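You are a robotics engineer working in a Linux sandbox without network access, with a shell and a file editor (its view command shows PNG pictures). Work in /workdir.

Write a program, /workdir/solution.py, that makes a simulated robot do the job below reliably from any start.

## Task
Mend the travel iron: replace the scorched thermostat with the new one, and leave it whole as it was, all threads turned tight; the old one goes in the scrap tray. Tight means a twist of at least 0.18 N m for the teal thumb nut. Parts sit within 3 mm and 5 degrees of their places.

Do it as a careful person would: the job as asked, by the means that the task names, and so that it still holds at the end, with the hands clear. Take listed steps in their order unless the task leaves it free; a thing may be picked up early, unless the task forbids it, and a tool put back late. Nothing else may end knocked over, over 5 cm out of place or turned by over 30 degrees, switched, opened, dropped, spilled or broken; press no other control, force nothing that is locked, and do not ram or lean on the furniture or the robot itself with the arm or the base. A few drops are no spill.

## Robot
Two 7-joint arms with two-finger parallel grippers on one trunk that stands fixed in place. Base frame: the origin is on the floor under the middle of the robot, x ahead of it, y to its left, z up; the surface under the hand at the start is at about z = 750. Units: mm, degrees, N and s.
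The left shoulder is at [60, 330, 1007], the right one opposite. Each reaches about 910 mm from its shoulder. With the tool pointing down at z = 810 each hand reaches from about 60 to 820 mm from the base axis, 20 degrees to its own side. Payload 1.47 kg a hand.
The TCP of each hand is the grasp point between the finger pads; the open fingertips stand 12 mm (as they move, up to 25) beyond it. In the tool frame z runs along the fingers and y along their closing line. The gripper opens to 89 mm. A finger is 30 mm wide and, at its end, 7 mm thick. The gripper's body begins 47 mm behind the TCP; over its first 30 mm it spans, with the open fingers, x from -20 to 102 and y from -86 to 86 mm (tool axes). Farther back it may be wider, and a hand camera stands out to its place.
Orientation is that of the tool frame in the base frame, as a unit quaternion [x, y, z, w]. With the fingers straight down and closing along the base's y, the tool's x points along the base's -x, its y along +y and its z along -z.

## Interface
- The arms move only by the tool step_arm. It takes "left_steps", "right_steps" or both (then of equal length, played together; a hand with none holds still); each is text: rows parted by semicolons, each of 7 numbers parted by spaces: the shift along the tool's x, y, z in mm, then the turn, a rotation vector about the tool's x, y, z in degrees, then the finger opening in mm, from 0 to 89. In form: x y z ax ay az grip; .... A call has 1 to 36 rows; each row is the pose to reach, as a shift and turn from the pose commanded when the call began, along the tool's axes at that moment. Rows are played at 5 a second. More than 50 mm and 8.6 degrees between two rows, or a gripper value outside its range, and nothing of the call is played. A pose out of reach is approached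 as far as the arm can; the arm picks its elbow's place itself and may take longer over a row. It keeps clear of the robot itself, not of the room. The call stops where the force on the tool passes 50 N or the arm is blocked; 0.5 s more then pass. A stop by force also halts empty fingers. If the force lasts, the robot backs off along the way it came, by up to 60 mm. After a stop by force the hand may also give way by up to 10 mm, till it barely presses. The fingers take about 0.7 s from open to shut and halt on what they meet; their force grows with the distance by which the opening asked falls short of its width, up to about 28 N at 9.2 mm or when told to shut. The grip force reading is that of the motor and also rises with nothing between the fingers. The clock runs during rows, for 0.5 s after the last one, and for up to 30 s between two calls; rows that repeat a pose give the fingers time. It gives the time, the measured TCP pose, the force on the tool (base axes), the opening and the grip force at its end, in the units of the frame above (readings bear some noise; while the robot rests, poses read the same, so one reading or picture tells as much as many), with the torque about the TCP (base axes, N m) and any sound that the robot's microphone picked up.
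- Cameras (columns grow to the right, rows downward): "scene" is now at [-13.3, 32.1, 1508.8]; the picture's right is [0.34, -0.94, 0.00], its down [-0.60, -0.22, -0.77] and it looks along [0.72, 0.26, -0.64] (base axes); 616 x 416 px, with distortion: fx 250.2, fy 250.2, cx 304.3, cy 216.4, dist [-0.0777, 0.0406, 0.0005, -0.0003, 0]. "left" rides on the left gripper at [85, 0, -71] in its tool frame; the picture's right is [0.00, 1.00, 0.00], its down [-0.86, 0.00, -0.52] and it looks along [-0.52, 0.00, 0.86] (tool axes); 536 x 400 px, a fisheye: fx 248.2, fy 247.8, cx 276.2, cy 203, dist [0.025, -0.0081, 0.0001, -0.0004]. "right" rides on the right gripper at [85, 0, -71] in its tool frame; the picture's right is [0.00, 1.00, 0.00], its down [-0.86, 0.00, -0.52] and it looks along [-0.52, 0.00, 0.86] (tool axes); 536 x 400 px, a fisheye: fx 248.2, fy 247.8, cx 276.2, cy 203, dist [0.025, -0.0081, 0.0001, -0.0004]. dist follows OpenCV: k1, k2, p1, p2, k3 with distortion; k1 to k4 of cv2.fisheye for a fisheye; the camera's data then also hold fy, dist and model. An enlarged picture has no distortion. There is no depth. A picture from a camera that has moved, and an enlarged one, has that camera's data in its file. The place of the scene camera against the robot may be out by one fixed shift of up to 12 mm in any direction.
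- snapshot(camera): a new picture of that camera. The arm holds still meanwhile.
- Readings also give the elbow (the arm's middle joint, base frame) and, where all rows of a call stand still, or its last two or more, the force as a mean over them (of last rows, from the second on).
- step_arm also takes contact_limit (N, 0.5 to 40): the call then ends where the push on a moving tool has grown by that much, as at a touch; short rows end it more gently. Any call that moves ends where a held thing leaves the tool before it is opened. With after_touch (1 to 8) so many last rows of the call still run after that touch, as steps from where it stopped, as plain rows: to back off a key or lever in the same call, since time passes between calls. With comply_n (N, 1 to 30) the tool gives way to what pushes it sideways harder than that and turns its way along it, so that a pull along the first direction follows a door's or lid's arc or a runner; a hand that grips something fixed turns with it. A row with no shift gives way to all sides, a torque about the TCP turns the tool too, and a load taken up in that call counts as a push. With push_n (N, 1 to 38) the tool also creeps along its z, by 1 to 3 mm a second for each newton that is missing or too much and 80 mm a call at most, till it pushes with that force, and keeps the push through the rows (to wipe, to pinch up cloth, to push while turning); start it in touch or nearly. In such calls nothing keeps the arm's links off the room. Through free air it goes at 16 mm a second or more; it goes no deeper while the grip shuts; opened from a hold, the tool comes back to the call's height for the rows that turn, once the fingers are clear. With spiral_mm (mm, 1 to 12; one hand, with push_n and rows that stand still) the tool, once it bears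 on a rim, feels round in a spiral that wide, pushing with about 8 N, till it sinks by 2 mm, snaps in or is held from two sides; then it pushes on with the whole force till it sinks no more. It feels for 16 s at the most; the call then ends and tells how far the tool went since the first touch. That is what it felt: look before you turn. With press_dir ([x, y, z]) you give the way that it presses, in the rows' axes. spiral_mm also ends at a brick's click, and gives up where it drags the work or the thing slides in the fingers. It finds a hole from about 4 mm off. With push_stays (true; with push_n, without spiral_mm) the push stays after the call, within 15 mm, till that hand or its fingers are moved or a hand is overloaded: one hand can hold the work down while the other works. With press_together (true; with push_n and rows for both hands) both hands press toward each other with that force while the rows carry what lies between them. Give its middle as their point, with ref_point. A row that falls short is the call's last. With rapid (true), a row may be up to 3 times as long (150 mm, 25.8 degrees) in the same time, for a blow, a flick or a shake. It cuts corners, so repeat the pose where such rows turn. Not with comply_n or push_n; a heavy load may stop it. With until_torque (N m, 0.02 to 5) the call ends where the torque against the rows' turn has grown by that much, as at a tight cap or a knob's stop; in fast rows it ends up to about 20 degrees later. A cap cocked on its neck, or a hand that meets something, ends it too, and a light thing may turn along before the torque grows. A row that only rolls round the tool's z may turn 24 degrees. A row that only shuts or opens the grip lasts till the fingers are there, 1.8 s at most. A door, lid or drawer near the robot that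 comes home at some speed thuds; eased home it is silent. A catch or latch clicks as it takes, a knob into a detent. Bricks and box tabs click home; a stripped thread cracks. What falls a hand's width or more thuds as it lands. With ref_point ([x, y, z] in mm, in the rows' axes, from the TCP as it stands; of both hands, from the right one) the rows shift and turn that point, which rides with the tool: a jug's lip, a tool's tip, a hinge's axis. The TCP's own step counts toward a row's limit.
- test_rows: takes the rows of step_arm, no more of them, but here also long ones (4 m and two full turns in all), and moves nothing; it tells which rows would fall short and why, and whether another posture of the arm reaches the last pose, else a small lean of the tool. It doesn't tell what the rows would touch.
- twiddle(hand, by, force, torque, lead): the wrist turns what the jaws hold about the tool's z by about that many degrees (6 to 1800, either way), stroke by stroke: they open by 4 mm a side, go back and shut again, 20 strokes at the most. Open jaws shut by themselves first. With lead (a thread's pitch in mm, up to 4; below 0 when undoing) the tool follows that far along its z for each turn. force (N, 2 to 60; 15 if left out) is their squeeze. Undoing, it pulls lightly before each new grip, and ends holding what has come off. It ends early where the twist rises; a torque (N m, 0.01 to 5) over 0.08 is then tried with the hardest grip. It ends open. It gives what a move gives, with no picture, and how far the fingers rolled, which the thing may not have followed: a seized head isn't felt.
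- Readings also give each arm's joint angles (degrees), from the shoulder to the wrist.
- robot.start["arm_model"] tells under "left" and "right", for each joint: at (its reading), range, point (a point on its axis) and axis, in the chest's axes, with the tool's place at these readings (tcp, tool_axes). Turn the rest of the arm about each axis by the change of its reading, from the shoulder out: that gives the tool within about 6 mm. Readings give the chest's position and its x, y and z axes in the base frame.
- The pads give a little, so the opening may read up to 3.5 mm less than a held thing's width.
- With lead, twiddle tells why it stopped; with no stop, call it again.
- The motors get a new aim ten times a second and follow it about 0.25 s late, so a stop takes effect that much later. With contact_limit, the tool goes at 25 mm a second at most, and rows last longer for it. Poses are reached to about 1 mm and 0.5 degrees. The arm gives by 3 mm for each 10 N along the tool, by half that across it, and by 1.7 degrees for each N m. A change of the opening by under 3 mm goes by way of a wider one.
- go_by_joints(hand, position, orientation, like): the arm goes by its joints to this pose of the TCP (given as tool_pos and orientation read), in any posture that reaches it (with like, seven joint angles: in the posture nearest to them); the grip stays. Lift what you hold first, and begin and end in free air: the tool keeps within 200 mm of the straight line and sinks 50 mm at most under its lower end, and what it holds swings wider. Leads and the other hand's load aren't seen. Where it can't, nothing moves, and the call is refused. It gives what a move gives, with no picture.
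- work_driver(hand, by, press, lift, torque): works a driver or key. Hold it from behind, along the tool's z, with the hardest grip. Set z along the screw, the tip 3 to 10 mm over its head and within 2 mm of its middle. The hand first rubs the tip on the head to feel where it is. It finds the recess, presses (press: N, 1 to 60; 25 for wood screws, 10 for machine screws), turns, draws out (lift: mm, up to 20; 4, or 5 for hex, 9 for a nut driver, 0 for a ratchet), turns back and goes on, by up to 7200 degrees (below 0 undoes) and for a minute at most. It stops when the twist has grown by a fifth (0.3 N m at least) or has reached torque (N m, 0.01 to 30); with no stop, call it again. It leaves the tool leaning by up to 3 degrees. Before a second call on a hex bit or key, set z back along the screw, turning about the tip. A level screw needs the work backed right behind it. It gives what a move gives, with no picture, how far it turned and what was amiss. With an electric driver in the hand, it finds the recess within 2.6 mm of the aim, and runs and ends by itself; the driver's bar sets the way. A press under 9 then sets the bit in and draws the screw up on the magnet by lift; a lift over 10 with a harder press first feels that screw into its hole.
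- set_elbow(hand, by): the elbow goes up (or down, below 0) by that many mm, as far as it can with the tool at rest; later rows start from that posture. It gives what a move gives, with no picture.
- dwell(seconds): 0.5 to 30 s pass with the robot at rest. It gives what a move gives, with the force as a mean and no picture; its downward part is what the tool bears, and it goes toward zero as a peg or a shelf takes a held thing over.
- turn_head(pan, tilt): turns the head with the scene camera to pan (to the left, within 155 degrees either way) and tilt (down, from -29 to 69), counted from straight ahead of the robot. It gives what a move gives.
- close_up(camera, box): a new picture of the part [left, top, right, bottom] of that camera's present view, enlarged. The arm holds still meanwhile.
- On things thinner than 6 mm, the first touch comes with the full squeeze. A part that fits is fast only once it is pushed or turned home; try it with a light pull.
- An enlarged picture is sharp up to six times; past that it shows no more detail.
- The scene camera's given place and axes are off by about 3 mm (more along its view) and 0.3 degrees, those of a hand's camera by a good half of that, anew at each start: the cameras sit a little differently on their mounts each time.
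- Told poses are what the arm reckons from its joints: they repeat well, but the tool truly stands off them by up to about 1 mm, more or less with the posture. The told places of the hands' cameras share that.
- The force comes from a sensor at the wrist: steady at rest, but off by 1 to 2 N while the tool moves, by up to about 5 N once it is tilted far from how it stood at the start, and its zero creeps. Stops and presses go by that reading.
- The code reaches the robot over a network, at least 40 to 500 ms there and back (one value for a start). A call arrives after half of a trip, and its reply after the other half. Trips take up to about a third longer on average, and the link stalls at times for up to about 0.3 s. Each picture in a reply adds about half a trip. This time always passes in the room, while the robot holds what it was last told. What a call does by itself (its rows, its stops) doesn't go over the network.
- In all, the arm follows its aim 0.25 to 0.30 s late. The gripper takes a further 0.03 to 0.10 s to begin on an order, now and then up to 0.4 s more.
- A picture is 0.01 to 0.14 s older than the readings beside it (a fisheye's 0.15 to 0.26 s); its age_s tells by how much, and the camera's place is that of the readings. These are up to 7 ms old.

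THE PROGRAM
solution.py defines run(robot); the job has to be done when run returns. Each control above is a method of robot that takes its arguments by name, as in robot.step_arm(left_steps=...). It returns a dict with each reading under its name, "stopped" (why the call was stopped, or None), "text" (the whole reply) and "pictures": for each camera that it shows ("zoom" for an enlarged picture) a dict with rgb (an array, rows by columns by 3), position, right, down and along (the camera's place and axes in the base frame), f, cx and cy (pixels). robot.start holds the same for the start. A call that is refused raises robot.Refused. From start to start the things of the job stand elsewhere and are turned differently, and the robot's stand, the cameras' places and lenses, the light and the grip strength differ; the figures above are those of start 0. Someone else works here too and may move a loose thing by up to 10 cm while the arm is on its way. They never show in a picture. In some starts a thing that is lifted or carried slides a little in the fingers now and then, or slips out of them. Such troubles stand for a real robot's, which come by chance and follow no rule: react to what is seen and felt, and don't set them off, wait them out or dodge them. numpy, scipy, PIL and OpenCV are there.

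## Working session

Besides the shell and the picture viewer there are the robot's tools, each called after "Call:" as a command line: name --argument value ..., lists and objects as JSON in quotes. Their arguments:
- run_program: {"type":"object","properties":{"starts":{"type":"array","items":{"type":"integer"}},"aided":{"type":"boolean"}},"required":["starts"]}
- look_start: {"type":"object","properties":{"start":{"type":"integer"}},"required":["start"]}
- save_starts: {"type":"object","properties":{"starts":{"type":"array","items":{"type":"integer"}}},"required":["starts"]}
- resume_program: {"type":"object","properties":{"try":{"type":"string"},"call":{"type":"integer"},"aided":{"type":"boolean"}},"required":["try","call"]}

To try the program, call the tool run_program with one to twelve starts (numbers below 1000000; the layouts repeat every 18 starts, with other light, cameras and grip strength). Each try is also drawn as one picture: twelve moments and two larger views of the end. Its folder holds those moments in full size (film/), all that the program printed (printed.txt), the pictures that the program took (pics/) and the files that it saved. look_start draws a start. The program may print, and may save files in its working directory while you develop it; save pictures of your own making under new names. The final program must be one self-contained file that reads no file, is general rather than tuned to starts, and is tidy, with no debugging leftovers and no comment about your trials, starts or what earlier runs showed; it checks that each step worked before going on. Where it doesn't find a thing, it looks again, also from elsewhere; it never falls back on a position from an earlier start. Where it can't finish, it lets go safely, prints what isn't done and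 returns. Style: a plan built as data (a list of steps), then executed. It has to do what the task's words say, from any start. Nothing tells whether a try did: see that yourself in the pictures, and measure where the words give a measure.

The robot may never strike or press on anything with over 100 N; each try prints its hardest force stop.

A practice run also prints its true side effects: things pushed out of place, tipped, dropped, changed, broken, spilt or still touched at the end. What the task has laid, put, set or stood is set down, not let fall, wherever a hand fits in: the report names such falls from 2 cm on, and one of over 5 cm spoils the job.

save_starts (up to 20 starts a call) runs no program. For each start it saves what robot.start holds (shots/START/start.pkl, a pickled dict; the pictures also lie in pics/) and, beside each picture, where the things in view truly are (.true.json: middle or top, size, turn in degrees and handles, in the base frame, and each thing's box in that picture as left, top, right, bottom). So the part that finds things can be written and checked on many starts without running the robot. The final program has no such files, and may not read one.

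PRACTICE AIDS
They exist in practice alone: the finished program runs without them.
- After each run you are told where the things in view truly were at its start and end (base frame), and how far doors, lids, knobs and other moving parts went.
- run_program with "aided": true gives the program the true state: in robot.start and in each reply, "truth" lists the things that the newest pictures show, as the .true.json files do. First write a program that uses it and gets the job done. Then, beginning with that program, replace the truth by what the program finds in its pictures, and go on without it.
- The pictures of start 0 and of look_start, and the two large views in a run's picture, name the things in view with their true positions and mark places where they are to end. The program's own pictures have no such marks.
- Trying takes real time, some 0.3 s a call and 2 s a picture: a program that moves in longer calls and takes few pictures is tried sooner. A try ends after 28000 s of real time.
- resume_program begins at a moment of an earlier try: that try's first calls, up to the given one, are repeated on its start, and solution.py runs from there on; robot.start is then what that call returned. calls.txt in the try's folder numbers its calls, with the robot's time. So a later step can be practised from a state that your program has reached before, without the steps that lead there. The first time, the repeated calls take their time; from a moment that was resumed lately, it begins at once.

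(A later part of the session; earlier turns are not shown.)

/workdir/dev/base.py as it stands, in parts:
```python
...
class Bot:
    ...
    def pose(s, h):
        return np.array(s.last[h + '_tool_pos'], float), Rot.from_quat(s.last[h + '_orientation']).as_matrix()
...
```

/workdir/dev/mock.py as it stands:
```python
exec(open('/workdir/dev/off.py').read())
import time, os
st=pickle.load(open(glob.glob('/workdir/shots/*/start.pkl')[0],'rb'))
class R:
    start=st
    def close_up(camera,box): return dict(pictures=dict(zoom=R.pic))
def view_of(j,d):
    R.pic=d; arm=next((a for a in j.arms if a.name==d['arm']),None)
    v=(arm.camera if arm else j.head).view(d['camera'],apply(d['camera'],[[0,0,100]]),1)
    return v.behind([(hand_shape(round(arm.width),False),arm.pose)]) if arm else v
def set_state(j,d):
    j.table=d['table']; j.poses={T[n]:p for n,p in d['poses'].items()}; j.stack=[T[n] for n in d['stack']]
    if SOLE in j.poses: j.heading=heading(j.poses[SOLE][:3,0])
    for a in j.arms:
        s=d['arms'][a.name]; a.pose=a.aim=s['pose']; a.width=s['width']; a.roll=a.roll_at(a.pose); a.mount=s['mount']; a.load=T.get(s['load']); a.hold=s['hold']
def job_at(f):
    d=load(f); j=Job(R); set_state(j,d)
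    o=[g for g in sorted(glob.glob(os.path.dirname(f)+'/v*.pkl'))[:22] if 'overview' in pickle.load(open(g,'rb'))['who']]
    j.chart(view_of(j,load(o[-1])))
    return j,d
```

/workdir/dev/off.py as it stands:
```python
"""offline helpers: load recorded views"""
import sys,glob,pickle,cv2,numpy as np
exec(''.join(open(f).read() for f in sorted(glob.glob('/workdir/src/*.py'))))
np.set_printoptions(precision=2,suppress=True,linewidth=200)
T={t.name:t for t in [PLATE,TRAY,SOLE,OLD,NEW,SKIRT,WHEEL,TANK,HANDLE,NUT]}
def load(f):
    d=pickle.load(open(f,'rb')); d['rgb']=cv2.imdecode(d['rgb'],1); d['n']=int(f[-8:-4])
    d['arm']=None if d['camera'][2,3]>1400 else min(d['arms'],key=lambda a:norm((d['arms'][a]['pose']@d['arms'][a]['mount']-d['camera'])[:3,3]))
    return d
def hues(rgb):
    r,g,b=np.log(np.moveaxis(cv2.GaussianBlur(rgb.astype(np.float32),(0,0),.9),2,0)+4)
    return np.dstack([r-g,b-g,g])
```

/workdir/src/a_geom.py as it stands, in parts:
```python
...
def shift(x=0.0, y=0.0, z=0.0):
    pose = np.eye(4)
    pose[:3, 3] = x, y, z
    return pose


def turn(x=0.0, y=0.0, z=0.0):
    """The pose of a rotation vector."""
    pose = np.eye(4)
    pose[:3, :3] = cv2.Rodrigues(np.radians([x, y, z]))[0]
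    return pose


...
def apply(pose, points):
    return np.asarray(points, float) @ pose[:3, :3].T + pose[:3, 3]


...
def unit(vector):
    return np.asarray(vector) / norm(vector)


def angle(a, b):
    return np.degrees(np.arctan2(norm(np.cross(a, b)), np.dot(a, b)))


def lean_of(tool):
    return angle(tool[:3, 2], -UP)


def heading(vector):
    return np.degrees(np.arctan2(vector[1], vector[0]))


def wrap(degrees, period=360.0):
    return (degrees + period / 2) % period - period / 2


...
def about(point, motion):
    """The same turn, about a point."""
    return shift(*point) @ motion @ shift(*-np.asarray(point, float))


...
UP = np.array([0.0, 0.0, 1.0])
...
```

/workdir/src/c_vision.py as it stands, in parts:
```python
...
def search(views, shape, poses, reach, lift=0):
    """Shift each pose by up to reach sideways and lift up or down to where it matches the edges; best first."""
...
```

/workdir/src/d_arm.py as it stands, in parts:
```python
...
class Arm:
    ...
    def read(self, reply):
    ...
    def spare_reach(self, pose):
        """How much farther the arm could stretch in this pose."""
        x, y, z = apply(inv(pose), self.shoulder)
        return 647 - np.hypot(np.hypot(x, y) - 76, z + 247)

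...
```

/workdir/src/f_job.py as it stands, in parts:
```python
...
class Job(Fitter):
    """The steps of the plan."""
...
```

View /workdir/runs/017_start10/film.png

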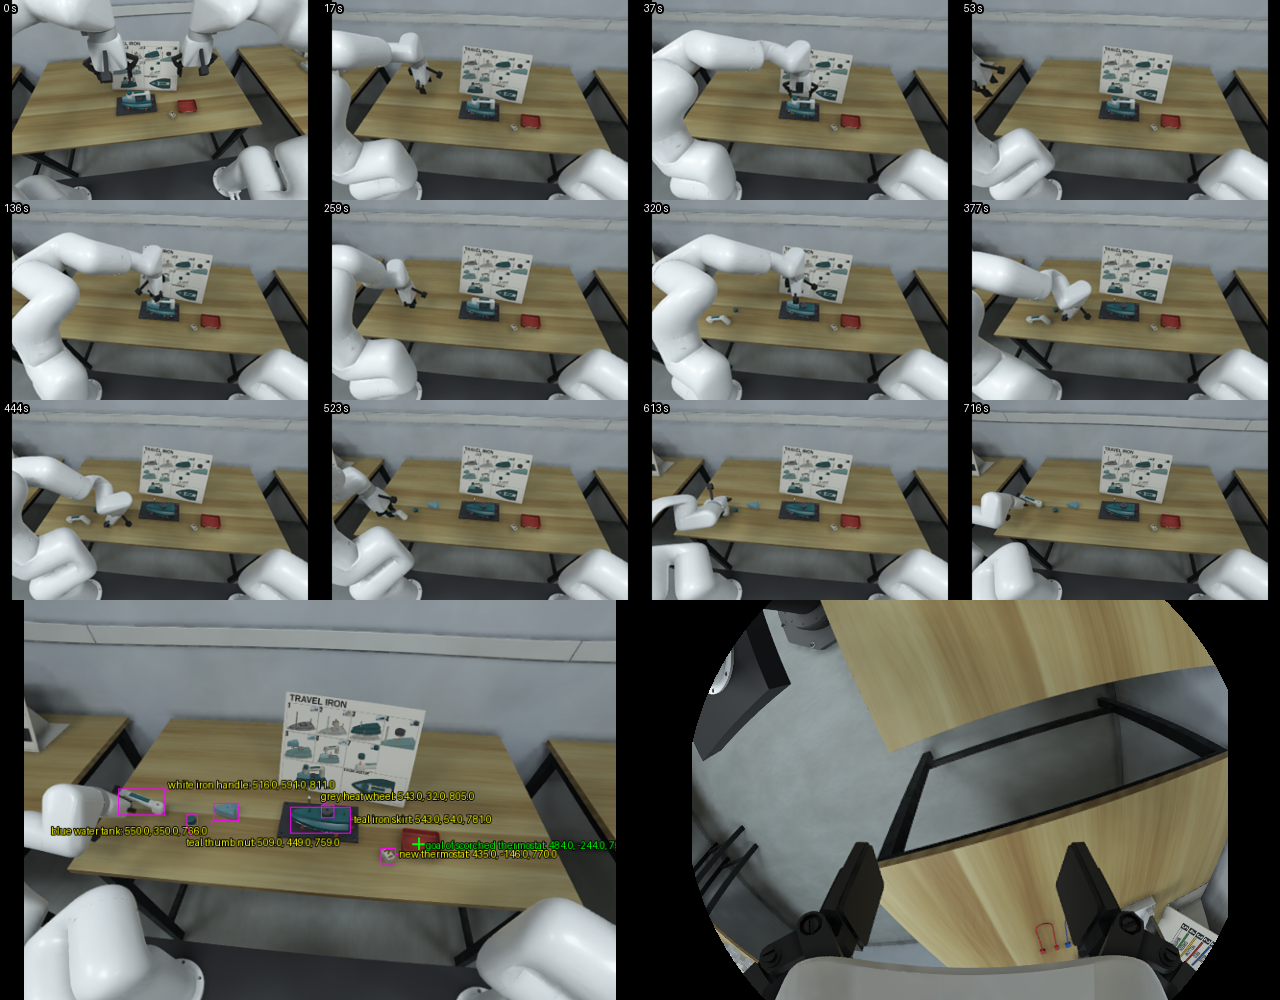

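```bash
cd /workdir && cat > /tmp/t4.py <<'EOF'
exec(open('/workdir/dev/mock.py').read())
import re
j=Job(R)
def fk(name,J):
    m=st['arm_model'][name]; M=np.eye(4)
    for q,at,p,ax in zip(J,m['at'],m['point'],m['axis']): M=M@about(p,turn(*np.array(ax)*(q-at)))
    t=shift(*m['tcp']); t[:3,:3]=np.array(m['tool_axes']).T
    return shift(z=1007)@M@t
def wrist_at(self,pose):
    reach=apply(pose,(0,0,-247))-self.shoulder
    droop=np.degrees(np.arccos(min(1-self.spare_reach(pose)/647,1)))
    f=apply(turn(*unit(np.cross(UP,reach))*droop),reach)@pose[:3,:3]
    return angle(f,UP),-heading(f)
rows=[]
for f in glob.glob('/workdir/runs/01[3567]_*/log.txt'):
    for l in open(f):
        m=re.search(r'(feel|go)<\S+ ([lr]) \[.* J (\[.*?\])',l)
        if m:
            a=j.arms[m[2]=='r']; J=eval(m[3]); P=fk(a.name,J); b,r=wrist_at(a,P)
            rows.append((lean_of(P),b,J[5],r,a.side*J[6],J[4],J[2],m[2]=='r'))
A=np.array(rows)
for lo,hi in ((0,5),(5,40),(40,90)):
    s=A[(A[:,0]>=lo)&(A[:,0]<hi)&(A[:,2]>0)]
    print(lo,hi,len(s),'j6 err',np.percentile(s[:,1]-s[:,2],[1,10,50,90,99]),'j7 err',np.percentile(wrap(s[:,3]-s[:,4]),[1,10,50,90,99]),'pred j6',np.percentile(s[:,1],[0,1,10,50]))
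print(np.unique(A[(A[:,0]>40)].round(-1),axis=0)[::3].astype(int).tolist())
EOF
python /tmp/t4.py | sed 's/, /,/g'
```

```text
0 5 3787 j6 err [-3.55  4.89  7.49 10.22 12.3 ] j7 err [-177.42 -154.08  122.22  156.61  177.44] pred j6 [28.97 42.33 52.97 68.17]
5 40 635 j6 err [-57.14   1.46   6.88  12.71  19.41] j7 err [-176.   -152.57  -93.04  154.58  173.98] pred j6 [ 9.5  17.49 27.92 58.34]
40 90 162 j6 err [-69.43 -61.45  12.91  22.52  35.21] j7 err [-167.59 -137.51   76.72  176.44  179.76] pred j6 [11.26 11.97 14.55 44.64]
[[40,0,-20,-170,-50,-100,-30,0],[40,0,-20,70,120,30,10,0],[40,0,-10,160,-80,-80,0,0],[40,10,-40,-60,-30,110,110,0],[40,10,-20,-80,-100,20,20,0],[40,10,-20,60,100,10,20,0],[40,10,80,-30,180,-120,100,0],[40,20,-40,-30,-100,-50,-60,0],[40,20,-30,-80,-80,0,30,0],[40,20,-30,40,130,20,20,0],[40,20,0,80,-80,120,30,0],[40,20,70,0,180,-120,90,0],[40,30,-50,-90,-140,40,70,0],[50,10,-30,70,30,50,80,0],[50,20,-40,170,20,-30,-30,0],[50,20,-30,170,0,-100,50,0],[50,30,-50,-100,-150,20,60,0],[50,30,-50,170,20,-20,-30,0],[50,30,-40,-110,-150,30,90,0],[50,30,20,80,-80,160,0,0],[50,40,-50,170,10,-30,-10,0],[50,40,20,-120,110,-150,0,0],[50,50,10,-140,120,-40,-60,0],[50,50,30,-100,80,-40,-50,0],[60,10,30,160,80,-120,110,0],[60,20,-30,130,30,-50,-40,0],[60,20,10,130,-130,120,-10,0],[60,30,-50,-100,-140,30,70,0],[60,30,-50,170,10,-30,-20,0],[60,40,-60,100,90,20,0,0],[60,40,-60,180,10,-10,-10,0],[60,40,-50,-100,-100,-30,50,0],[60,40,-40,160,-40,-20,50,0],[60,40,20,90,-90,170,20,0],[60,40,30,-180,180,-170,10,0],[60,40,40,-180,110,-150,90,0],[60,50,-80,-180,-40,20,50,0],[60,50,-70,90,90,20,0,0],[60,50,-70,180,10,-20,-20,0],[60,50,-60,-90,-120,-20,40,0],[60,50,-60,170,-40,-10,50,0],[60,50,-60,170,-10,-30,10,0],[60,50,-60,180,-40,-10,50,0],[60,50,-40,160,-40,-20,40,0],[60,50,0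,30,-120,30,-70,0],[60,50,30,-180,110,-170,80,0],[60,50,30,170,-170,160,10,0],[60,50,30,180,120,-180,80,0],[60,50,40,-180,170,-160,-10,0],[60,50,40,-170,160,-130,0,0],[60,50,40,170,-170,160,-10,0],[60,50,40,180,100,-160,80,0],[60,60,-90,-180,30,-20,-40,0],[60,60,-80,170,20,-30,-50,0],[60,60,-80,180,20,-30,-50,0],[60,60,-70,-180,20,10,-20,0],[60,60,-60,180,-50,-10,40,0],[60,60,0,30,-120,20,-70,0],[60,60,30,-180,90,-170,80,0],[60,60,40,-180,100,-170,70,0],[60,60,40,180,-180,160,10,0],[60,60,40,180,-170,170,-10,0],[60,60,40,180,100,-170,70,0],[60,60,60,180,-150,160,-70,0],[60,70,50,-180,-180,170,-10,0],[70,30,20,100,-120,110,20,0],[70,50,-80,-180,-40,20,50,0],[70,50,-60,-180,20,10,-20,0],[70,60,-90,-180,-40,10,50,0],[70,60,-80,-180,-30,10,40,0],[70,60,-70,180,-20,-30,20,0],[70,60,40,180,50,-160,70,0],[70,60,50,180,50,-160,70,0],[70,70,-90,-180,20,-20,-30,0],[70,70,60,-180,-150,160,-70,0]]
```

```bash
cd /workdir && ls . src dev && wc -l src/*
```

```text
.:
build.py
dev
pics
runs
shots
solution.py
src
start0

dev:
base.py
col.py
e1.py
e2.py
e3.py
e4.py
e5.py
e6.py
e7.py
e8.py
ev.sh
f.sh
fit0.pkl
fit1.pkl
fit2.pkl
fit2.py
fit3.py
ins.py
lg.sh
lint.py
mock.py
models.py
mont.py
off.py
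ortho.py
qs.py
shapefit.py
sub.py
t1.py
t2.py
tints.py
topple.py
tr.py
trace.py
which.py

src:
a_geom.py
b_shapes.py
c_vision.py
d_arm.py
e_bench.py
f_job.py
  227 src/a_geom.py
  200 src/b_shapes.py
  243 src/c_vision.py
  154 src/d_arm.py
  410 src/e_bench.py
  422 src/f_job.py
 1656 total
```

```bash
cd /workdir && cat src/a_geom.py src/d_arm.py
```

```text
"""Mend the travel iron: swap the scorched thermostat for the new one.

The job is the list of steps in PLAN.  Things are located by fitting their
shapes to the edges in enlarged pictures, and each step checks its result.
Units are mm, degrees and N; a pose is a 4 x 4 matrix.
"""
import collections
import contextlib
import copy
import functools
import itertools
from dataclasses import dataclass, field, replace

import cv2
import numpy as np
from scipy.ndimage import maximum_filter1d
from scipy.spatial import ConvexHull
from scipy.spatial.transform import Rotation


class Trouble(Exception):
    """The job can't go on."""


class Mishap(Exception):
    """A move did not work out; it is worth looking again and trying anew."""


# ---------------------------------------------------------------- poses

def shift(x=0.0, y=0.0, z=0.0):
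    pose = np.eye(4)
    pose[:3, 3] = x, y, z
    return pose


def turn(x=0.0, y=0.0, z=0.0):
    """The pose of a rotation vector."""
    pose = np.eye(4)
    pose[:3, :3] = cv2.Rodrigues(np.radians([x, y, z]))[0]
    return pose


def nudge(six):
    return shift(*six[:3]) @ turn(*six[3:])


def six_of(pose):
    """The shift and the rotation vector of a pose."""
    return np.r_[pose[:3, 3], Rotation.from_matrix(pose[:3, :3]).as_rotvec(degrees=True)]


def inv(pose):
    return np.linalg.inv(pose)


def apply(pose, points):
    return np.asarray(points, float) @ pose[:3, :3].T + pose[:3, 3]


def norm(vectors):
    return np.linalg.norm(vectors, axis=-1)


def unit(vector):
    return np.asarray(vector) / norm(vector)


def angle(a, b):
    return np.degrees(np.arctan2(norm(np.cross(a, b)), np.dot(a, b)))


def lean_of(tool):
    return angle(tool[:3, 2], -UP)


def heading(vector):
    return np.degrees(np.arctan2(vector[1], vector[0]))


def wrap(degrees, period=360.0):
    return (degrees + period / 2) % period - period / 2


def swing(a, b):
    """The least turn that takes direction a to direction b."""
    axis = np.cross(a, b)
    if norm(axis) < 1e-9:
        axis = np.cross(a, np.roll(a, 1) * (1, -1, 1))
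    return turn(*unit(axis) * angle(a, b))


def about(point, motion):
    """The same turn, about a point."""
    return shift(*point) @ motion @ shift(*-np.asarray(point, float))


def raised(pose, by):
    return shift(z=by) @ pose


def backed(tool, by):
    """A tool pose, drawn back along its fingers."""
    return tool @ shift(z=-by)


UP = np.array([0.0, 0.0, 1.0])
DOWNWARD = np.diag([-1.0, 1.0, -1.0, 1.0])  # fingers down, closing along y


# ---------------------------------------------------------------- shapes

def oval(a, b=None, x=0.0, y=0.0, power=2.0, sides=24):
    """Outline of a circle, an ellipse or (power over 2) a squarish ellipse."""
    t = np.arange(sides) * 2 * np.pi / sides
    unit = np.c_[np.cos(t), np.sin(t)].round(9)
    return np.sign(unit) * np.abs(unit) ** (2 / power) * (a, b or a) + (x, y)


def oblong(a, b, x=0.0, y=0.0, corner=0.0):
    """Outline of a rectangle with half sides a and b."""
    points = []
    for k, (sx, sy) in enumerate([(1, 1), (-1, 1), (-1, -1), (1, -1)]):
        for t in np.radians(90 * k + np.array([0, 30, 60, 90] if corner else [0])):
            points.append((x + sx * (a - corner) + corner * np.cos(t),
                           y + sy * (b - corner) + corner * np.sin(t)))
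    return np.array(points)


def boat(xs, half_widths):
    """Outline that is symmetric about the x axis."""
    side = np.c_[xs, half_widths]
    return np.r_[side, side[::-1] * (1, -1)]


def level(outline, *heights):
    return np.vstack([np.c_[outline, np.full(len(outline), z)] for z in heights])


def block(xs, ys, zs):
    return np.array(list(itertools.product(xs, ys, zs)), float)


class Shape:
    """Convex solids and the marks on them, with points sampled along all edges."""

    def __init__(self, solids, marks=(), spacing=2.0):
        self.solids, self.marks = list(solids), list(marks)
        self.corners = np.vstack(self.solids)
        self.middle = (self.corners.min(0) + self.corners.max(0)) / 2
        self.radius = norm(self.corners - self.middle).max()
        edges, planes = [], []
        for solid in self.solids:
            hull = ConvexHull(solid)
            planes.append(np.unique(hull.equations.round(5), axis=0))
            for face, neighbours in enumerate(hull.neighbors):
                for k, other in enumerate(neighbours):
                    n, m = hull.equations[[face, other], :3]
                    if face < other and n @ m < 0.99999:
                        edges.append((*solid[np.delete(hull.simplices[face], k)], n, m))
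        for mark in self.marks:
            edges += [(a, b, UP, -UP) for a, b in zip(mark, np.roll(mark, 1, 0))]
        self.planes = np.vstack(planes)
        self.first_planes = np.cumsum([0] + [len(p) for p in planes[:-1]])
        a, b, n, m = np.array(edges).transpose(1, 0, 2)
        lengths = norm(b - a)
        counts = np.ceil(lengths / spacing).astype(int)
        edge = np.repeat(np.arange(len(a)), counts)
        part = np.concatenate([(np.arange(c) + 0.5) / c for c in counts])
        self.points = a[edge] + (b - a)[edge] * part[:, None]
        self.tangents = ((b - a) / lengths[:, None])[edge]
        self.normals = np.stack([n[edge], m[edge]])
        self.weights = (lengths / counts / spacing)[edge]
        skin = np.r_[self.corners, self.points]
        self.skin = skin[np.unique((skin / 6).round(), axis=0, return_index=True)[1]]

    def cover(self):
        """Points all over the surface."""
        points = [self.corners]
        for solid in self.solids:
            for triangle in solid[ConvexHull(solid).simplices]:
                steps = int(np.ptp(triangle, axis=0).max() / 12) + 1
                shares = [(i, j, steps - i - j) for i in range(steps + 1) for j in range(steps + 1 - i)]
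                points.append(shares @ triangle / steps)
        points = np.vstack(points)
        return points[np.unique((points / (12, 12, 4)).round(), axis=0, return_index=True)[1]]

    def depth(self, points):
        """How far each point lies inside (below 0: at least that far outside)."""
        beyond = points @ self.planes[:, :3].T + self.planes[:, 3]
        return -np.maximum.reduceat(beyond, self.first_planes, axis=1).min(1)

    def hides(self, eye, points, margin):
        """Whether the shape, grown by margin, lies between the eye and each point."""
        start = self.planes[:, :3] @ eye + self.planes[:, 3] - margin
        rate = (points - eye) @ self.planes[:, :3].T + 1e-12
        crossing = -start / rate
        enter = np.maximum.reduceat(np.where(rate < 0, crossing, 0), self.first_planes, axis=1)
        leave = np.minimum.reduceat(np.where(rate > 0, crossing, 1), self.first_planes, axis=1)
        return (enter < np.minimum(leave, 1)).any(1)

    def outline(self, eye):
        """Indices of the edge points that the eye sees as outline or mark."""
        facing = (self.normals * (eye - self.points)).sum(2) > 0
        index = np.flatnonzero(facing[0] != facing[1])
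        return index[~self.hides(eye, self.points[index], -0.05)]


def gap(a, pose_a, b, pose_b):
    """About how far two shapes are apart (below 0: how deep in each other)."""
    b_in_a = inv(pose_a) @ pose_b
    least = -a.depth(apply(b_in_a, [b.middle]))[0] - b.radius
    if least > 30:
        return least
    return -max(a.depth(apply(b_in_a, b.skin)).max(), b.depth(apply(inv(b_in_a), a.skin)).max())


def apart(shape, pose_a, pose_b):
    """How far a shape's corners move from one pose to the other, at most."""
    return norm(apply(pose_a, shape.corners) - apply(pose_b, shape.corners)).max()


def joined(*placed, spacing=2.5):
    """One shape made of (shape, pose) pairs."""
    return Shape([apply(pose, s) for shape, pose in placed for s in shape.solids],
                 [apply(pose, m) for shape, pose in placed for m in shape.marks], spacing)


# ---------------------------------------------------------------- the arms

MOUNT = shift(85, 0, -71) @ turn(y=-31.2) @ turn(z=90)  # a hand's camera in its tool frame
FINGER = Shape([block([-15.2, 15.2], [0, 7.15], [-30, -0.9]),
                block([-15, 15], [7.15, 10.2], [-30, -18.6])], spacing=1.5)
FLAT = 50  # beyond this lean of the hand, the wrist may turn over


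@functools.lru_cache(maxsize=None)
def hand_shape(opening, whole=True, flat=False):
    """Fingers and gripper body; if whole, also the camera and the wrist; if flat, wherever the wrist may be."""
    half, tip = opening / 2, fingertip(opening)
    finger = block([-15, 15], [half, half + 10], [tip - 50, tip])
    links = np.r_[block([-20, 20], [half + 3, half + 20], [tip - 32]),
                  block([-20, 20], [8, 55 + 0.7 * half], [-50, -77])]
    solids = [block([-20, 34], [-50, 50], [-90, -44]), finger, finger * (1, -1, 1), links, links * (1, -1, 1)]
    if whole:
        solids += [block([20, 105], [-25, 25], [-150, -55]), level(oval(40, 64, sides=12), -150, -77),
                   level(oval(48, sides=12), -290, -150)]
    if flat:
        solids.append(level(oval(125, sides=12), -305, -195))
    return Shape(solids, spacing=8.0)


class Arm:
    """One arm with its gripper and camera."""

    def __init__(self, robot, name):
        self.robot, self.name = robot, name
        self.side = 1 if name == "left" else -1
        self.shoulder = np.array([60, 330 * self.side, 1007])
        self.aside = shift(430, 660 * self.side, 1010) @ turn(z=110 * self.side) @ DOWNWARD
        self.camera = Camera(robot, name)
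        self.mount, self.calibrated = MOUNT, False
        self.load = self.hold = None  # the thing held and its pose in the tool frame
        self.read(robot.start)
        self.aim, self.opening = self.pose, min(self.width, 89)

    def read(self, reply):
        self.pose = shift(*reply[self.name + "_tool_pos"])
        self.pose[:3, :3] = Rotation.from_quat(reply[self.name + "_orientation"]).as_matrix()
        self.width = reply[self.name + "_width"]
        self.force = np.array(reply[self.name + "_wrist_force"])
        forearm, wrist, hand = reply[self.name + "_joint angles"][4:]
        self.turned_over = abs(forearm) > 75 or wrist < 10
        rolled = self.side * (forearm + hand)
        self.roll = rolled + wrap(self.roll_at(self.pose) - rolled)
        return reply

    def reckon(self, share):
        """Rows count from the commanded pose: move the notion of it toward the reading."""
        error = six_of(inv(self.aim) @ self.pose)
        self.aim = self.aim @ nudge(np.r_[error[:3] * share, error[3:] * (norm(error[3:]) > 0.4)])

    def bearing(self, pose):
        return heading(pose[:3, 3] - self.shoulder)

    def roll_at(self, pose):
        """About where the last joint stands in this pose."""
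        return wrap(heading((swing(pose[:3, 2], -UP) @ pose)[:3, 0]) - self.bearing(pose))

    def spare_reach(self, pose):
        """How much farther the arm could stretch in this pose."""
        x, y, z = apply(inv(pose), self.shoulder)
        return 647 - np.hypot(np.hypot(x, y) - 76, z + 247)

    def lifted(self, pose, by):
        """The pose raised by that much, or by as much of it as the arm can reach."""
        ups = [raised(pose, height) for height in np.arange(by, 0, -2)]
        return next((up for up in ups if self.spare_reach(up) > -1), pose)

    def raise_elbow(self):
        """Go aside, into the posture that reaches farthest."""
        like = [-self.side * self.bearing(self.aside), 10, 0, 105, 0, 65, self.side * self.roll_at(self.aside)]
        self.read(self.robot.go_by_joints(
            hand=self.name, position=self.aside[:3, 3].tolist(), like=[float(v) for v in like],
            orientation=Rotation.from_matrix(self.aside[:3, :3]).as_quat().tolist()))
        self.aim = self.aside

    def between(self, start, end, stride):
        """Poses along the straight way, turning the way that the last joint allows."""
        lean = swing(start[:3, 2], end[:3, 2])
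        twist = -six_of(inv(lean @ start) @ end)[5]
        roll = self.roll + twist - wrap(self.bearing(end) - self.bearing(start))
        if abs(twist) > 20:
            twist += wrap(roll) - roll
        way, lean = end[:3, 3] - start[:3, 3], six_of(lean)[3:]
        count = int(max(norm(way) / stride, np.hypot(twist, norm(lean)) / 7)) + 1
        return [shift(*way * t) @ about(start[:3, 3], turn(*lean * t)) @ start @ turn(z=-twist * t)
                for t in np.arange(1, count + 1) / count]

    def play(self, poses, **options):
        """Play poses as rows; gives why that stopped early, or None."""
        for first in range(0, len(poses), 20):
            rows = [np.r_[six_of(inv(self.aim) @ pose), self.opening] for pose in poses[first:first + 20]]
            text = "; ".join(" ".join(f"{v:.2f}" for v in row) for row in rows)
            reply = self.read(self.robot.step_arm(**{self.name + "_steps": text}, **options))
            if reply["stopped"] or "out of reach" in reply["text"]:
                self.reckon(1.0)
                return reply["stopped"] or "out of reach"
            self.aim = self.aim @ nudge(rows[-1][:6])
        return None

    def go(self, *stops, stride):
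        legs = zip((self.aim, *stops), stops)
        stopped = self.play([pose for start, end in legs for pose in self.between(start, end, stride)])
        if stopped:
            raise Mishap(f"the {self.name} arm stopped on its way: {stopped}")

    def feel(self, target, limit):
        """Creep toward the target; tells whether it met something."""
        return bool(self.play(self.between(self.aim, target, 4), contact_limit=limit))

    def rest(self):
        self.play([self.aim])
        if norm(self.force) < 5:
            self.reckon(np.clip(norm(self.aim[:3, 3] - self.pose[:3, 3]) - 0.2, 0.2, 1))

    def settle(self, target):
        """Go there as exactly as the arm can."""
        for _ in range(3):
            self.go(target, stride=10)
            self.rest()
            if norm(self.pose[:3, 3] - target[:3, 3]) < 0.7:
                break

    def grip(self, opening):
        self.opening = min(opening, 89)
        self.play([self.aim])

    def twiddle(self, **how):
        reply = self.read(self.robot.twiddle(hand=self.name, **how))
        self.reckon(1.0)
        self.opening = 0 if reply[self.name + "_grasp_force"] > 5 else self.width
        return reply

    def look(self, points, margin=3):
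        """An enlarged picture of these points."""
        self.rest()
        view = self.camera.view(self.pose @ self.mount, points, margin)
        return view.behind([(hand_shape(round(self.width), False), self.pose)])

    def finger_sights(self):
        """Pictures of both fingers at several openings: (view, finger's pose in the tool frame)."""
        sights = []
        for opening in (20, 50, 89):
            self.grip(opening)
            tip = fingertip(self.width)
            view = self.look(apply(self.pose, block([-15, 15], [-55, 55], [tip - 25, tip])), 4)
            view.blockers = [(Shape([block([-16, 16], [-70, 70], [-50, tip - 26])], spacing=50), self.pose)]
            sights += [(view, turn(z=yaw) @ shift(0, self.width / 2, tip)) for yaw in (0, 180)]
        return sights
```

```bash
cd /workdir && sed -n 1,420p src/f_job.py
```

```text
# ---------------------------------------------------------------- choosing hand, grip and place

SLACK = 14  # by how much the fingers open wider than a part
HOVER = 48  # how far over the table things are carried, at least


class Planner(Lookout):
    """Chooses where a part goes next, and with which hand and grip."""

    def __init__(self, robot):
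        super().__init__(robot)
        self.tried = collections.Counter()  # the grips taken in this step

    def seats(self, part):
        return [self.poses[SOLE] @ part.seat @ turn(z=yaw) for yaw in range(0, 360, part.period or 30)]

    def tray_places(self, part):
        return [self.poses[TRAY] @ shift(x, 0, TRAY_FLOOR) @ turn(z=yaw)
                for x in (0, -15, 15) for yaw in range(0, 360, 30)]

    def free_places(self, part, near, attitudes, count):
        """Poses on the table with room all round, nearest to a point first."""
        free = self.free_map(part)
        spots = block(MAP_X[::2], MAP_Y[::2], [self.table])
        in_reach = np.any([norm(spots - arm.shoulder) < 735 for arm in self.arms], axis=0)
        spots = spots[in_reach & (on_map(free, spots) > 45)]
        places, taken = [], []
        for spot in spots[np.argsort(norm(spots - near))]:
            if any(norm(spot - other) < 50 for other in taken):
                continue
            poses = [self.resting(part, spot, attitude) for attitude in attitudes]
            if all(on_map(free, apply(pose, part.shape.skin)).min() > 32 for pose in poses):
                places += poses
                taken.append(spot)
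                if len(taken) == count:
                    break
        return places

    def parking_places(self, part):
        attitude = turn(z=self.heading) @ part.rests[0].attitude
        return self.free_places(part, apply(self.poses[SOLE], part.parking), [attitude], 12)

    def relay_places(self, part, attitude, near):
        """Places where a part can be laid down so, turned any way, to be taken anew."""
        return self.free_places(part, near, [turn(z=yaw) @ attitude for yaw in range(0, 360, 30)], 6)

    def over_seat(self, part, pose):
        """How far a part is over its seat in the iron; infinite if it is not on its pins."""
        x, y, z = (inv(self.poses[SOLE] @ part.seat) @ pose)[:3, 3]
        return z if np.hypot(x, y) < 6 and z < part.lift - 10 and pose[2, 2] > 0.9 else np.inf

    def rise(self, part, pose):
        """How far a part has to go up from this pose to be clear."""
        height = self.over_seat(part, pose)
        return HOVER if height == np.inf else part.lift - height

    def leeway(self, part, tool, opening):
        """How far the hand is from the table and from all things but the part."""
        hand = hand_shape(min(round(opening), 89), flat=lean_of(tool) > FLAT)
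        return min(self.altitude(hand, tool) + 2, self.room(hand, tool, part))

    def effort(self, arm, part, pose, grip):
        """How awkward it is to hold the part so at this pose; infinite if the arm can't."""
        tool, rise = pose @ grip.pose, self.rise(part, pose)
        lean = lean_of(tool)
        inward = lean * abs(wrap(heading(tool[:3, 2]) - arm.bearing(tool))) / 180
        spare = min(arm.spare_reach(tool), arm.spare_reach(raised(tool, rise)))
        if lean > 62 or inward > 32 or abs(arm.roll_at(tool)) > 155 or not -2 < spare < 400:
            return np.inf
        room = min(self.leeway(part, at, grip.width + slack)
                   for at, slack in [(tool, 0), (tool, SLACK), (backed(tool, HOVER), SLACK)])
        if room < 0:
            return np.inf
        usual = self.poses[SOLE] @ DOWNWARD
        return ((lean + inward) / 15 + 10 / (2 + room) + 20 / (5 + spare)
                + angle(tool[:3, 0], usual[:3, 0]) / 180 + self.arms.index(arm))

    def route(self, part, rest, goals, exact):
        """The next leg of the easiest way to a goal: (arm, grip, where to, whether that is the goal)."""
        grasps = list(itertools.product(self.arms, rest.grips))
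        firsts = [(self.effort(arm, part, self.poses[part], grip) + self.tried[grip] ** 2 / 3, arm, grip)
                  for arm, grip in grasps if grip.exact or part not in self.stack]

        def legs(starts, ends, must_be_exact):
            return [(cost + self.effort(arm, part, end, grip) + norm((end - ends[0])[:3, 3]) / 100, arm, grip, end)
                    for cost, arm, grip in starts if cost < np.inf and grip.exact >= must_be_exact for end in ends]

        def easiest(options):
            return min(options, key=lambda option: option[0], default=(np.inf,))

        cost, *leg = easiest(legs(firsts, goals, exact))
        if cost < np.inf:
            return *leg, True
        lasts = [easiest(legs([(0.0, arm, grip)], goals, exact))[:3] for arm, grip in grasps]
        lasts = [last for last in lasts if last[0] < np.inf]
        options = []
        nearby = (500, 0, self.table), self.poses[part][:3, 3]
        for place in [place for near in nearby for place in self.relay_places(part, rest.attitude, near)]:
            onward = min((cost + self.effort(arm, part, place, grip) for cost, arm, grip in lasts), default=np.inf)
            if onward < np.inf:
                options += legs([(cost + onward, arm, grip) for cost, arm, grip in firsts], [place], False)
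        cost, *leg = easiest(options)
        if cost == np.inf:
            raise Mishap(f"no hand can take the {part.name} to its place")
        return *leg, False


# ---------------------------------------------------------------- handling

ATTEMPTS = 8  # at one step
PITCH = 1.0  # of the nut's thread
THREAD = 6.5  # how far over its seat the nut meets the thread
TIGHT = 0.3  # N m


class Fitter(Planner):
    """Takes parts up, sets them down and fits them into the iron."""

    def bring(self, part, places, finish):
        """Take a part to one of its places; by way of the table if it lies wrong or no one grip can do it."""
        for _ in range(ATTEMPTS):
            rest, pose = part.rest_at(self.poses[part])
            goals = places(part) if rest.onward is None else self.relay_places(part, rest.onward, pose[:3, 3])
            arm, grip, goal, direct = self.route(part, rest, goals, finish == self.insert)
            self.call_in(arm)
            self.pick(arm, part, grip)
            if direct and rest.onward is None:
                return finish(arm, goal)
            self.set_down(arm, goal)
        raise Mishap(f"the {part.name} did not get to its place")

    # ---- taking up

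    def grasp(self, arm, part, grip):
        approach = min(self.rise(part, self.poses[part]), HOVER)
        self.tried[grip] += 1
        arm.grip(grip.width + SLACK)
        self.travel(arm, raised(self.poses[part] @ grip.pose, approach))
        self.measure(arm, part)
        target = self.poses[part] @ grip.pose
        arm.settle(raised(target, approach))
        if arm.feel(target, 6) and norm((arm.pose - target)[:3, 3]) > 2.5:
            raise Mishap(f"the fingers met something at the {part.name}")
        arm.grip(0)
        if abs(arm.width - grip.width) > 3.5:
            raise Mishap(f"the fingers did not shut on the {part.name}")

    def pick(self, arm, part, grip):
        self.grasp(arm, part, grip)
        hold = inv(arm.pose) @ self.poses[part]
        clear = arm.aim[2, 3] + self.rise(part, self.poses[part])
        if part in self.stack:
            if part is NUT:
                self.unscrew(arm)
            self.stack.remove(part)
        del self.poses[part]
        arm.load, arm.hold = part, hold
        if arm.feel(raised(arm.aim, clear - arm.aim[2, 3]), 15) and arm.width > 10:
            raise Mishap(f"the {part.name} did not come up")
        self.check_hold(arm)

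    def unscrew(self, arm):
        for _ in range(6):
            arm.twiddle(by=-1800, force=30, lead=-PITCH, torque=0.6)
            if arm.opening == 0:
                return
        raise Mishap("the nut did not come off")

    def check_hold(self, arm):
        """Measure how the part sits in the fingers; in their shade its colour tells nothing."""
        part = replace(arm.load, colour=ANY_COLOUR)
        view = arm.look(apply(arm.pose @ arm.hold, part.shape.skin), 7).behind(self.others())
        if arm.width < 10:
            raise Mishap(f"the {part.name} slipped out of the fingers")
        known, yaw = arm.pose @ arm.hold, 2 * (len(part.yaws(arm.hold, 2)) > 1)
        slid = [arm.pose @ shift(z=down) @ about((0, 0, 15), turn(y=pitch)) @ arm.hold
                for down in range(-3, 13, 3) for pitch in range(-40, 41, 4)]
        pose, agreement = track(view, part, known, slid, 5, (3, 1, 1.5, 1, 4, yaw), arm.pose)
        if agreement < FITS:
            raise Mishap(f"the {part.name} is not in the fingers as it was")
        unslid, as_well = best_fit([view], part, [known], (1.5, 1, 0.2, 0.05, 0.05, yaw), 2.5, arm.pose)
        if apart(part.shape, pose, unslid) < 2.2 and as_well > agreement - 0.08:
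            pose = unslid
        arm.hold = inv(arm.pose) @ pose

    # ---- setting down

    def above(self, arm, goal):
        """The tool pose that holds the part clear over its goal."""
        part, tool = arm.load, goal @ inv(arm.hold)
        if self.leeway(part, tool, arm.width) < -2.5:
            raise Mishap(f"the {part.name} has slid too far in the fingers")
        return raised(tool, self.rise(part, goal))

    def carry(self, arm, goal):
        self.travel(arm, arm.lifted(self.above(arm, goal), 10))

    def hover(self, arm, goal):
        """Bring the held part right over its goal."""
        self.carry(arm, goal)
        self.check_hold(arm)
        arm.settle(self.above(arm, goal))

    def height(self, arm, goal):
        """How far the held part is over its goal."""
        middle = arm.load.shape.middle
        return (apply(arm.pose @ arm.hold, middle) - apply(goal, middle))[2]

    def lower(self, arm, goal, force, tolerance):
        """Lower the held part till it bears on something; tells whether that is at the goal."""
        touched = arm.feel(raised(arm.aim, -self.height(arm, goal) - 8), force)
        if arm.width < 10 or self.height(arm, goal) > tolerance:
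            self.check_hold(arm)
        return touched and self.height(arm, goal) <= tolerance

    def release(self, arm, pose):
        part, arm.load = arm.load, None
        self.poses[part] = pose
        arm.grip(arm.width + SLACK)
        arm.go(backed(arm.aim, min(self.rise(part, pose), HOVER)), stride=15)

    def set_down(self, arm, goal):
        part = arm.load
        self.hover(arm, goal)
        if not (self.lower(arm, goal, 2.5, 4) or self.lower(arm, goal, 5, 4)):
            raise Mishap(f"the {part.name} did not come to rest where it should")
        self.release(arm, goal)
        self.measure(arm, part)

    def set_in_tray(self, arm, goal):
        in_tray = inv(self.poses[TRAY]) @ goal
        self.carry(arm, goal)
        self.measure(arm, TRAY)
        self.set_down(arm, self.poses[TRAY] @ in_tray)

    # ---- fitting

    def insert(self, arm, goal):
        part = arm.load
        self.hover(arm, goal)
        if lean_of(arm.aim) > (6 if part is NUT else 15):
            raise Mishap(f"the {part.name} has turned too far in the fingers")
        self.ease_in(arm, goal, 2.8 + THREAD * (part is NUT))
        self.stack.append(part)
        if part is NUT:
            self.screw(arm, goal)
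        else:
            self.release(arm, goal)
        arm = self.measure_iron()
        seat = self.poses[part]
        self.measure(arm, part)
        error = six_of(inv(seat) @ self.poses[part])
        if norm(error[:3]) > 2.5 or abs(error[5]) > 3.5:
            raise Mishap(f"the {part.name} does not sit right")

    def ease_in(self, arm, goal, tolerance):
        """Lower a part on its pins; where it catches, aim anew, and then a little to each side."""
        part, stud = arm.load, apply(self.poses[SOLE], STUD)
        lowest, tries = np.inf, 0
        while not self.lower(arm, goal, 3.5 if lowest == np.inf else 6, tolerance):
            height = self.height(arm, goal)
            lowest, tries = (height, 0) if height < lowest - 2 else (lowest, tries + 1)
            if tries > 12:
                raise Mishap(f"the {part.name} sticks {height:.0f} mm over its seat")
            if part in (SKIRT, HANDLE) and height < part.lift - 18 and tries % 3:
                nudged = about(stud, turn(z=0.6 * (tries // 3 + 1) * (-1) ** (tries % 3))) @ goal
            else:
                nudged = shift(*apply(turn(z=137.5 * tries), (0.7 * np.sqrt(tries), 0, 0))) @ goal
            arm.feel(raised(nudged @ inv(arm.hold), height + 3), 12)

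    def screw(self, arm, goal):
        """Run the held nut down, and see that it is tight at two tries in a row."""
        arm.load, self.poses[NUT] = None, goal
        square = min((goal @ grip.pose for grip in NUT.rests[0].grips),
                     key=lambda tool: angle(tool[:3, 0], arm.aim[:3, 0]))
        tight = []
        for _ in range(12):
            stopped = arm.twiddle(by=360, force=30, lead=PITCH, torque=TIGHT)["stopped"]
            tight.append("torque asked for" in (stopped or ""))
            if tight[-2:] == [True, True]:
                break
            arm.feel(raised(square, 2), 10)
        else:
            raise Mishap("the nut did not get tight")
        if len(tight) < THREAD / PITCH - 1:
            raise Mishap("the nut got stuck on its way down")

    # ---- getting free

    def let_go(self):
        """Put down whatever the hands hold, and lift them clear."""
        for arm in self.arms:
            arm.rest()
            if arm.load and arm.width > 10 and self.back_off(arm):
                self.lay_aside(arm)
            arm.load = None
            arm.grip(max(arm.opening, arm.width + SLACK * (arm.opening == 0)))
            self.back_off(arm)

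    def back_off(self, arm):
        """Go straight up, off the iron's pins if over them; tells whether the way was free."""
        over_iron = norm((arm.aim - self.poses.get(SOLE, arm.aim))[:2, 3]) < 60
        up = arm.lifted(arm.aim, self.table + (175 if over_iron else 130) - arm.aim[2, 3])
        return up is arm.aim or not arm.feel(up, 15)

    def lay_aside(self, arm):
        """Lower the held part on a free spot nearby, by touch; if need be, askew as it is."""
        part = arm.load
        rest, pose = part.rest_at(arm.aim @ arm.hold)
        grip = Grip(inv(pose) @ arm.aim, arm.width)
        for attitude, near in itertools.product((rest.attitude, pose), (pose[:3, 3], arm.shoulder + (450, 0, 0))):
            places = self.relay_places(part, attitude, near)
            efforts = [self.effort(arm, part, place, grip) for place in places]
            if min(efforts, default=np.inf) < np.inf:
                tool = places[np.argmin(efforts)] @ grip.pose
                self.travel(arm, raised(tool, HOVER))
                for force in (2.5, 5):
                    arm.feel(raised(tool, -15), force)
                return self.release(arm, tool @ inv(grip.pose))
        raise Trouble(f"there is no room to put the {part.name} down")


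# ---------------------------------------------------------------- the job

class Job(Fitter):
    """The steps of the plan."""

    def __init__(self, robot):
        super().__init__(robot)
        self.home = None  # where the iron stood at first

    def perform(self, step, *parts):
        """Do one step; after a mishap, see how things stand and try anew."""
        self.tried.clear()
        for attempt in range(ATTEMPTS):
            try:
                if attempt:
                    self.recover(*parts)
                return step(self, *parts)
            except Mishap as mishap:
                print(f"Trying again: {mishap}.")
        raise Trouble("it went wrong too often")

    def recover(self, *parts):
        """Get the hands free, and find out where everything is; the step's parts may lie anyhow."""
        self.let_go()
        if self.home is None:
            return
        self.stack = [part for part in self.stack if part not in parts]
        self.take_stock(*parts)
        for part in parts:
            self.poses[part] = self.hunt(part)
            if self.over_seat(part, self.poses[part]) < 2.8 + THREAD * (part is NUT):
                self.stack.append(part)
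        self.measure_iron()

    def survey(self):
        for arm in self.arms:
            arm.raise_elbow()
        self.find_iron()
        self.call_in(self.arms[0])
        self.home = self.poses[SOLE]

    def take_off(self, part):
        self.bring(part, self.parking_places, self.set_down)

    def scrap(self, part):
        middle = apply(inv(self.poses[TRAY]) @ self.poses[part], [part.shape.middle])
        if TRAY.shape.depth(middle)[0] < -4:
            self.bring(part, self.tray_places, self.set_in_tray)

    def put_on(self, part):
        self.bring(part, self.seats, self.insert)

    def straighten(self):
        """Slide the iron back, if the work has shifted it in its stand."""
        arm = self.measure_iron()
        if norm((self.home - self.poses[SOLE])[:3, 3]) > 1.5:
            grip = HANDLE.rests[0].grips[0]
            self.grasp(arm, HANDLE, grip)
            arm.feel(self.home @ HANDLE.seat @ grip.pose, 12)
            arm.grip(grip.width + SLACK)
            self.measure_iron()


PLAN = [
    ("find the iron", Job.survey),
    ("find the scrap tray and the new thermostat", Job.take_stock),
    ("unscrew the thumb nut", Job.take_off, NUT),
    ("take off the handle", Job.take_off, HANDLE),
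    ("take off the water tank", Job.take_off, TANK),
    ("take off the heat wheel", Job.take_off, WHEEL),
    ("take off the skirt", Job.take_off, SKIRT),
    ("put the scorched thermostat in the scrap tray", Job.scrap, OLD),
    ("measure the empty soleplate", Job.measure_iron),
    ("put in the new thermostat", Job.put_on, NEW),
    ("put on the skirt", Job.put_on, SKIRT),
    ("put on the heat wheel", Job.put_on, WHEEL),
    ("put on the water tank", Job.put_on, TANK),
    ("put on the handle", Job.put_on, HANDLE),
    ("screw on the thumb nut", Job.put_on, NUT),
    ("leave the iron where it stood", Job.straighten),
    ("look over the table", Job.take_stock),
    ("see that the scorched thermostat is still in the tray", Job.scrap, OLD),
    ("take the hands away", Job.withdraw),
]


def run(robot):
    job = Job(robot)
    for done, (_, step, *parts) in enumerate(PLAN):
        try:
            job.perform(step, *parts)
        except (Trouble, robot.Refused) as trouble:
            with contextlib.suppress(Trouble, Mishap, robot.Refused):
                job.let_go()
                job.withdraw()
            print(f"Stopped: {trouble}. Not done: {'; '.join(text for text, *_ in PLAN[done:])}.")
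```

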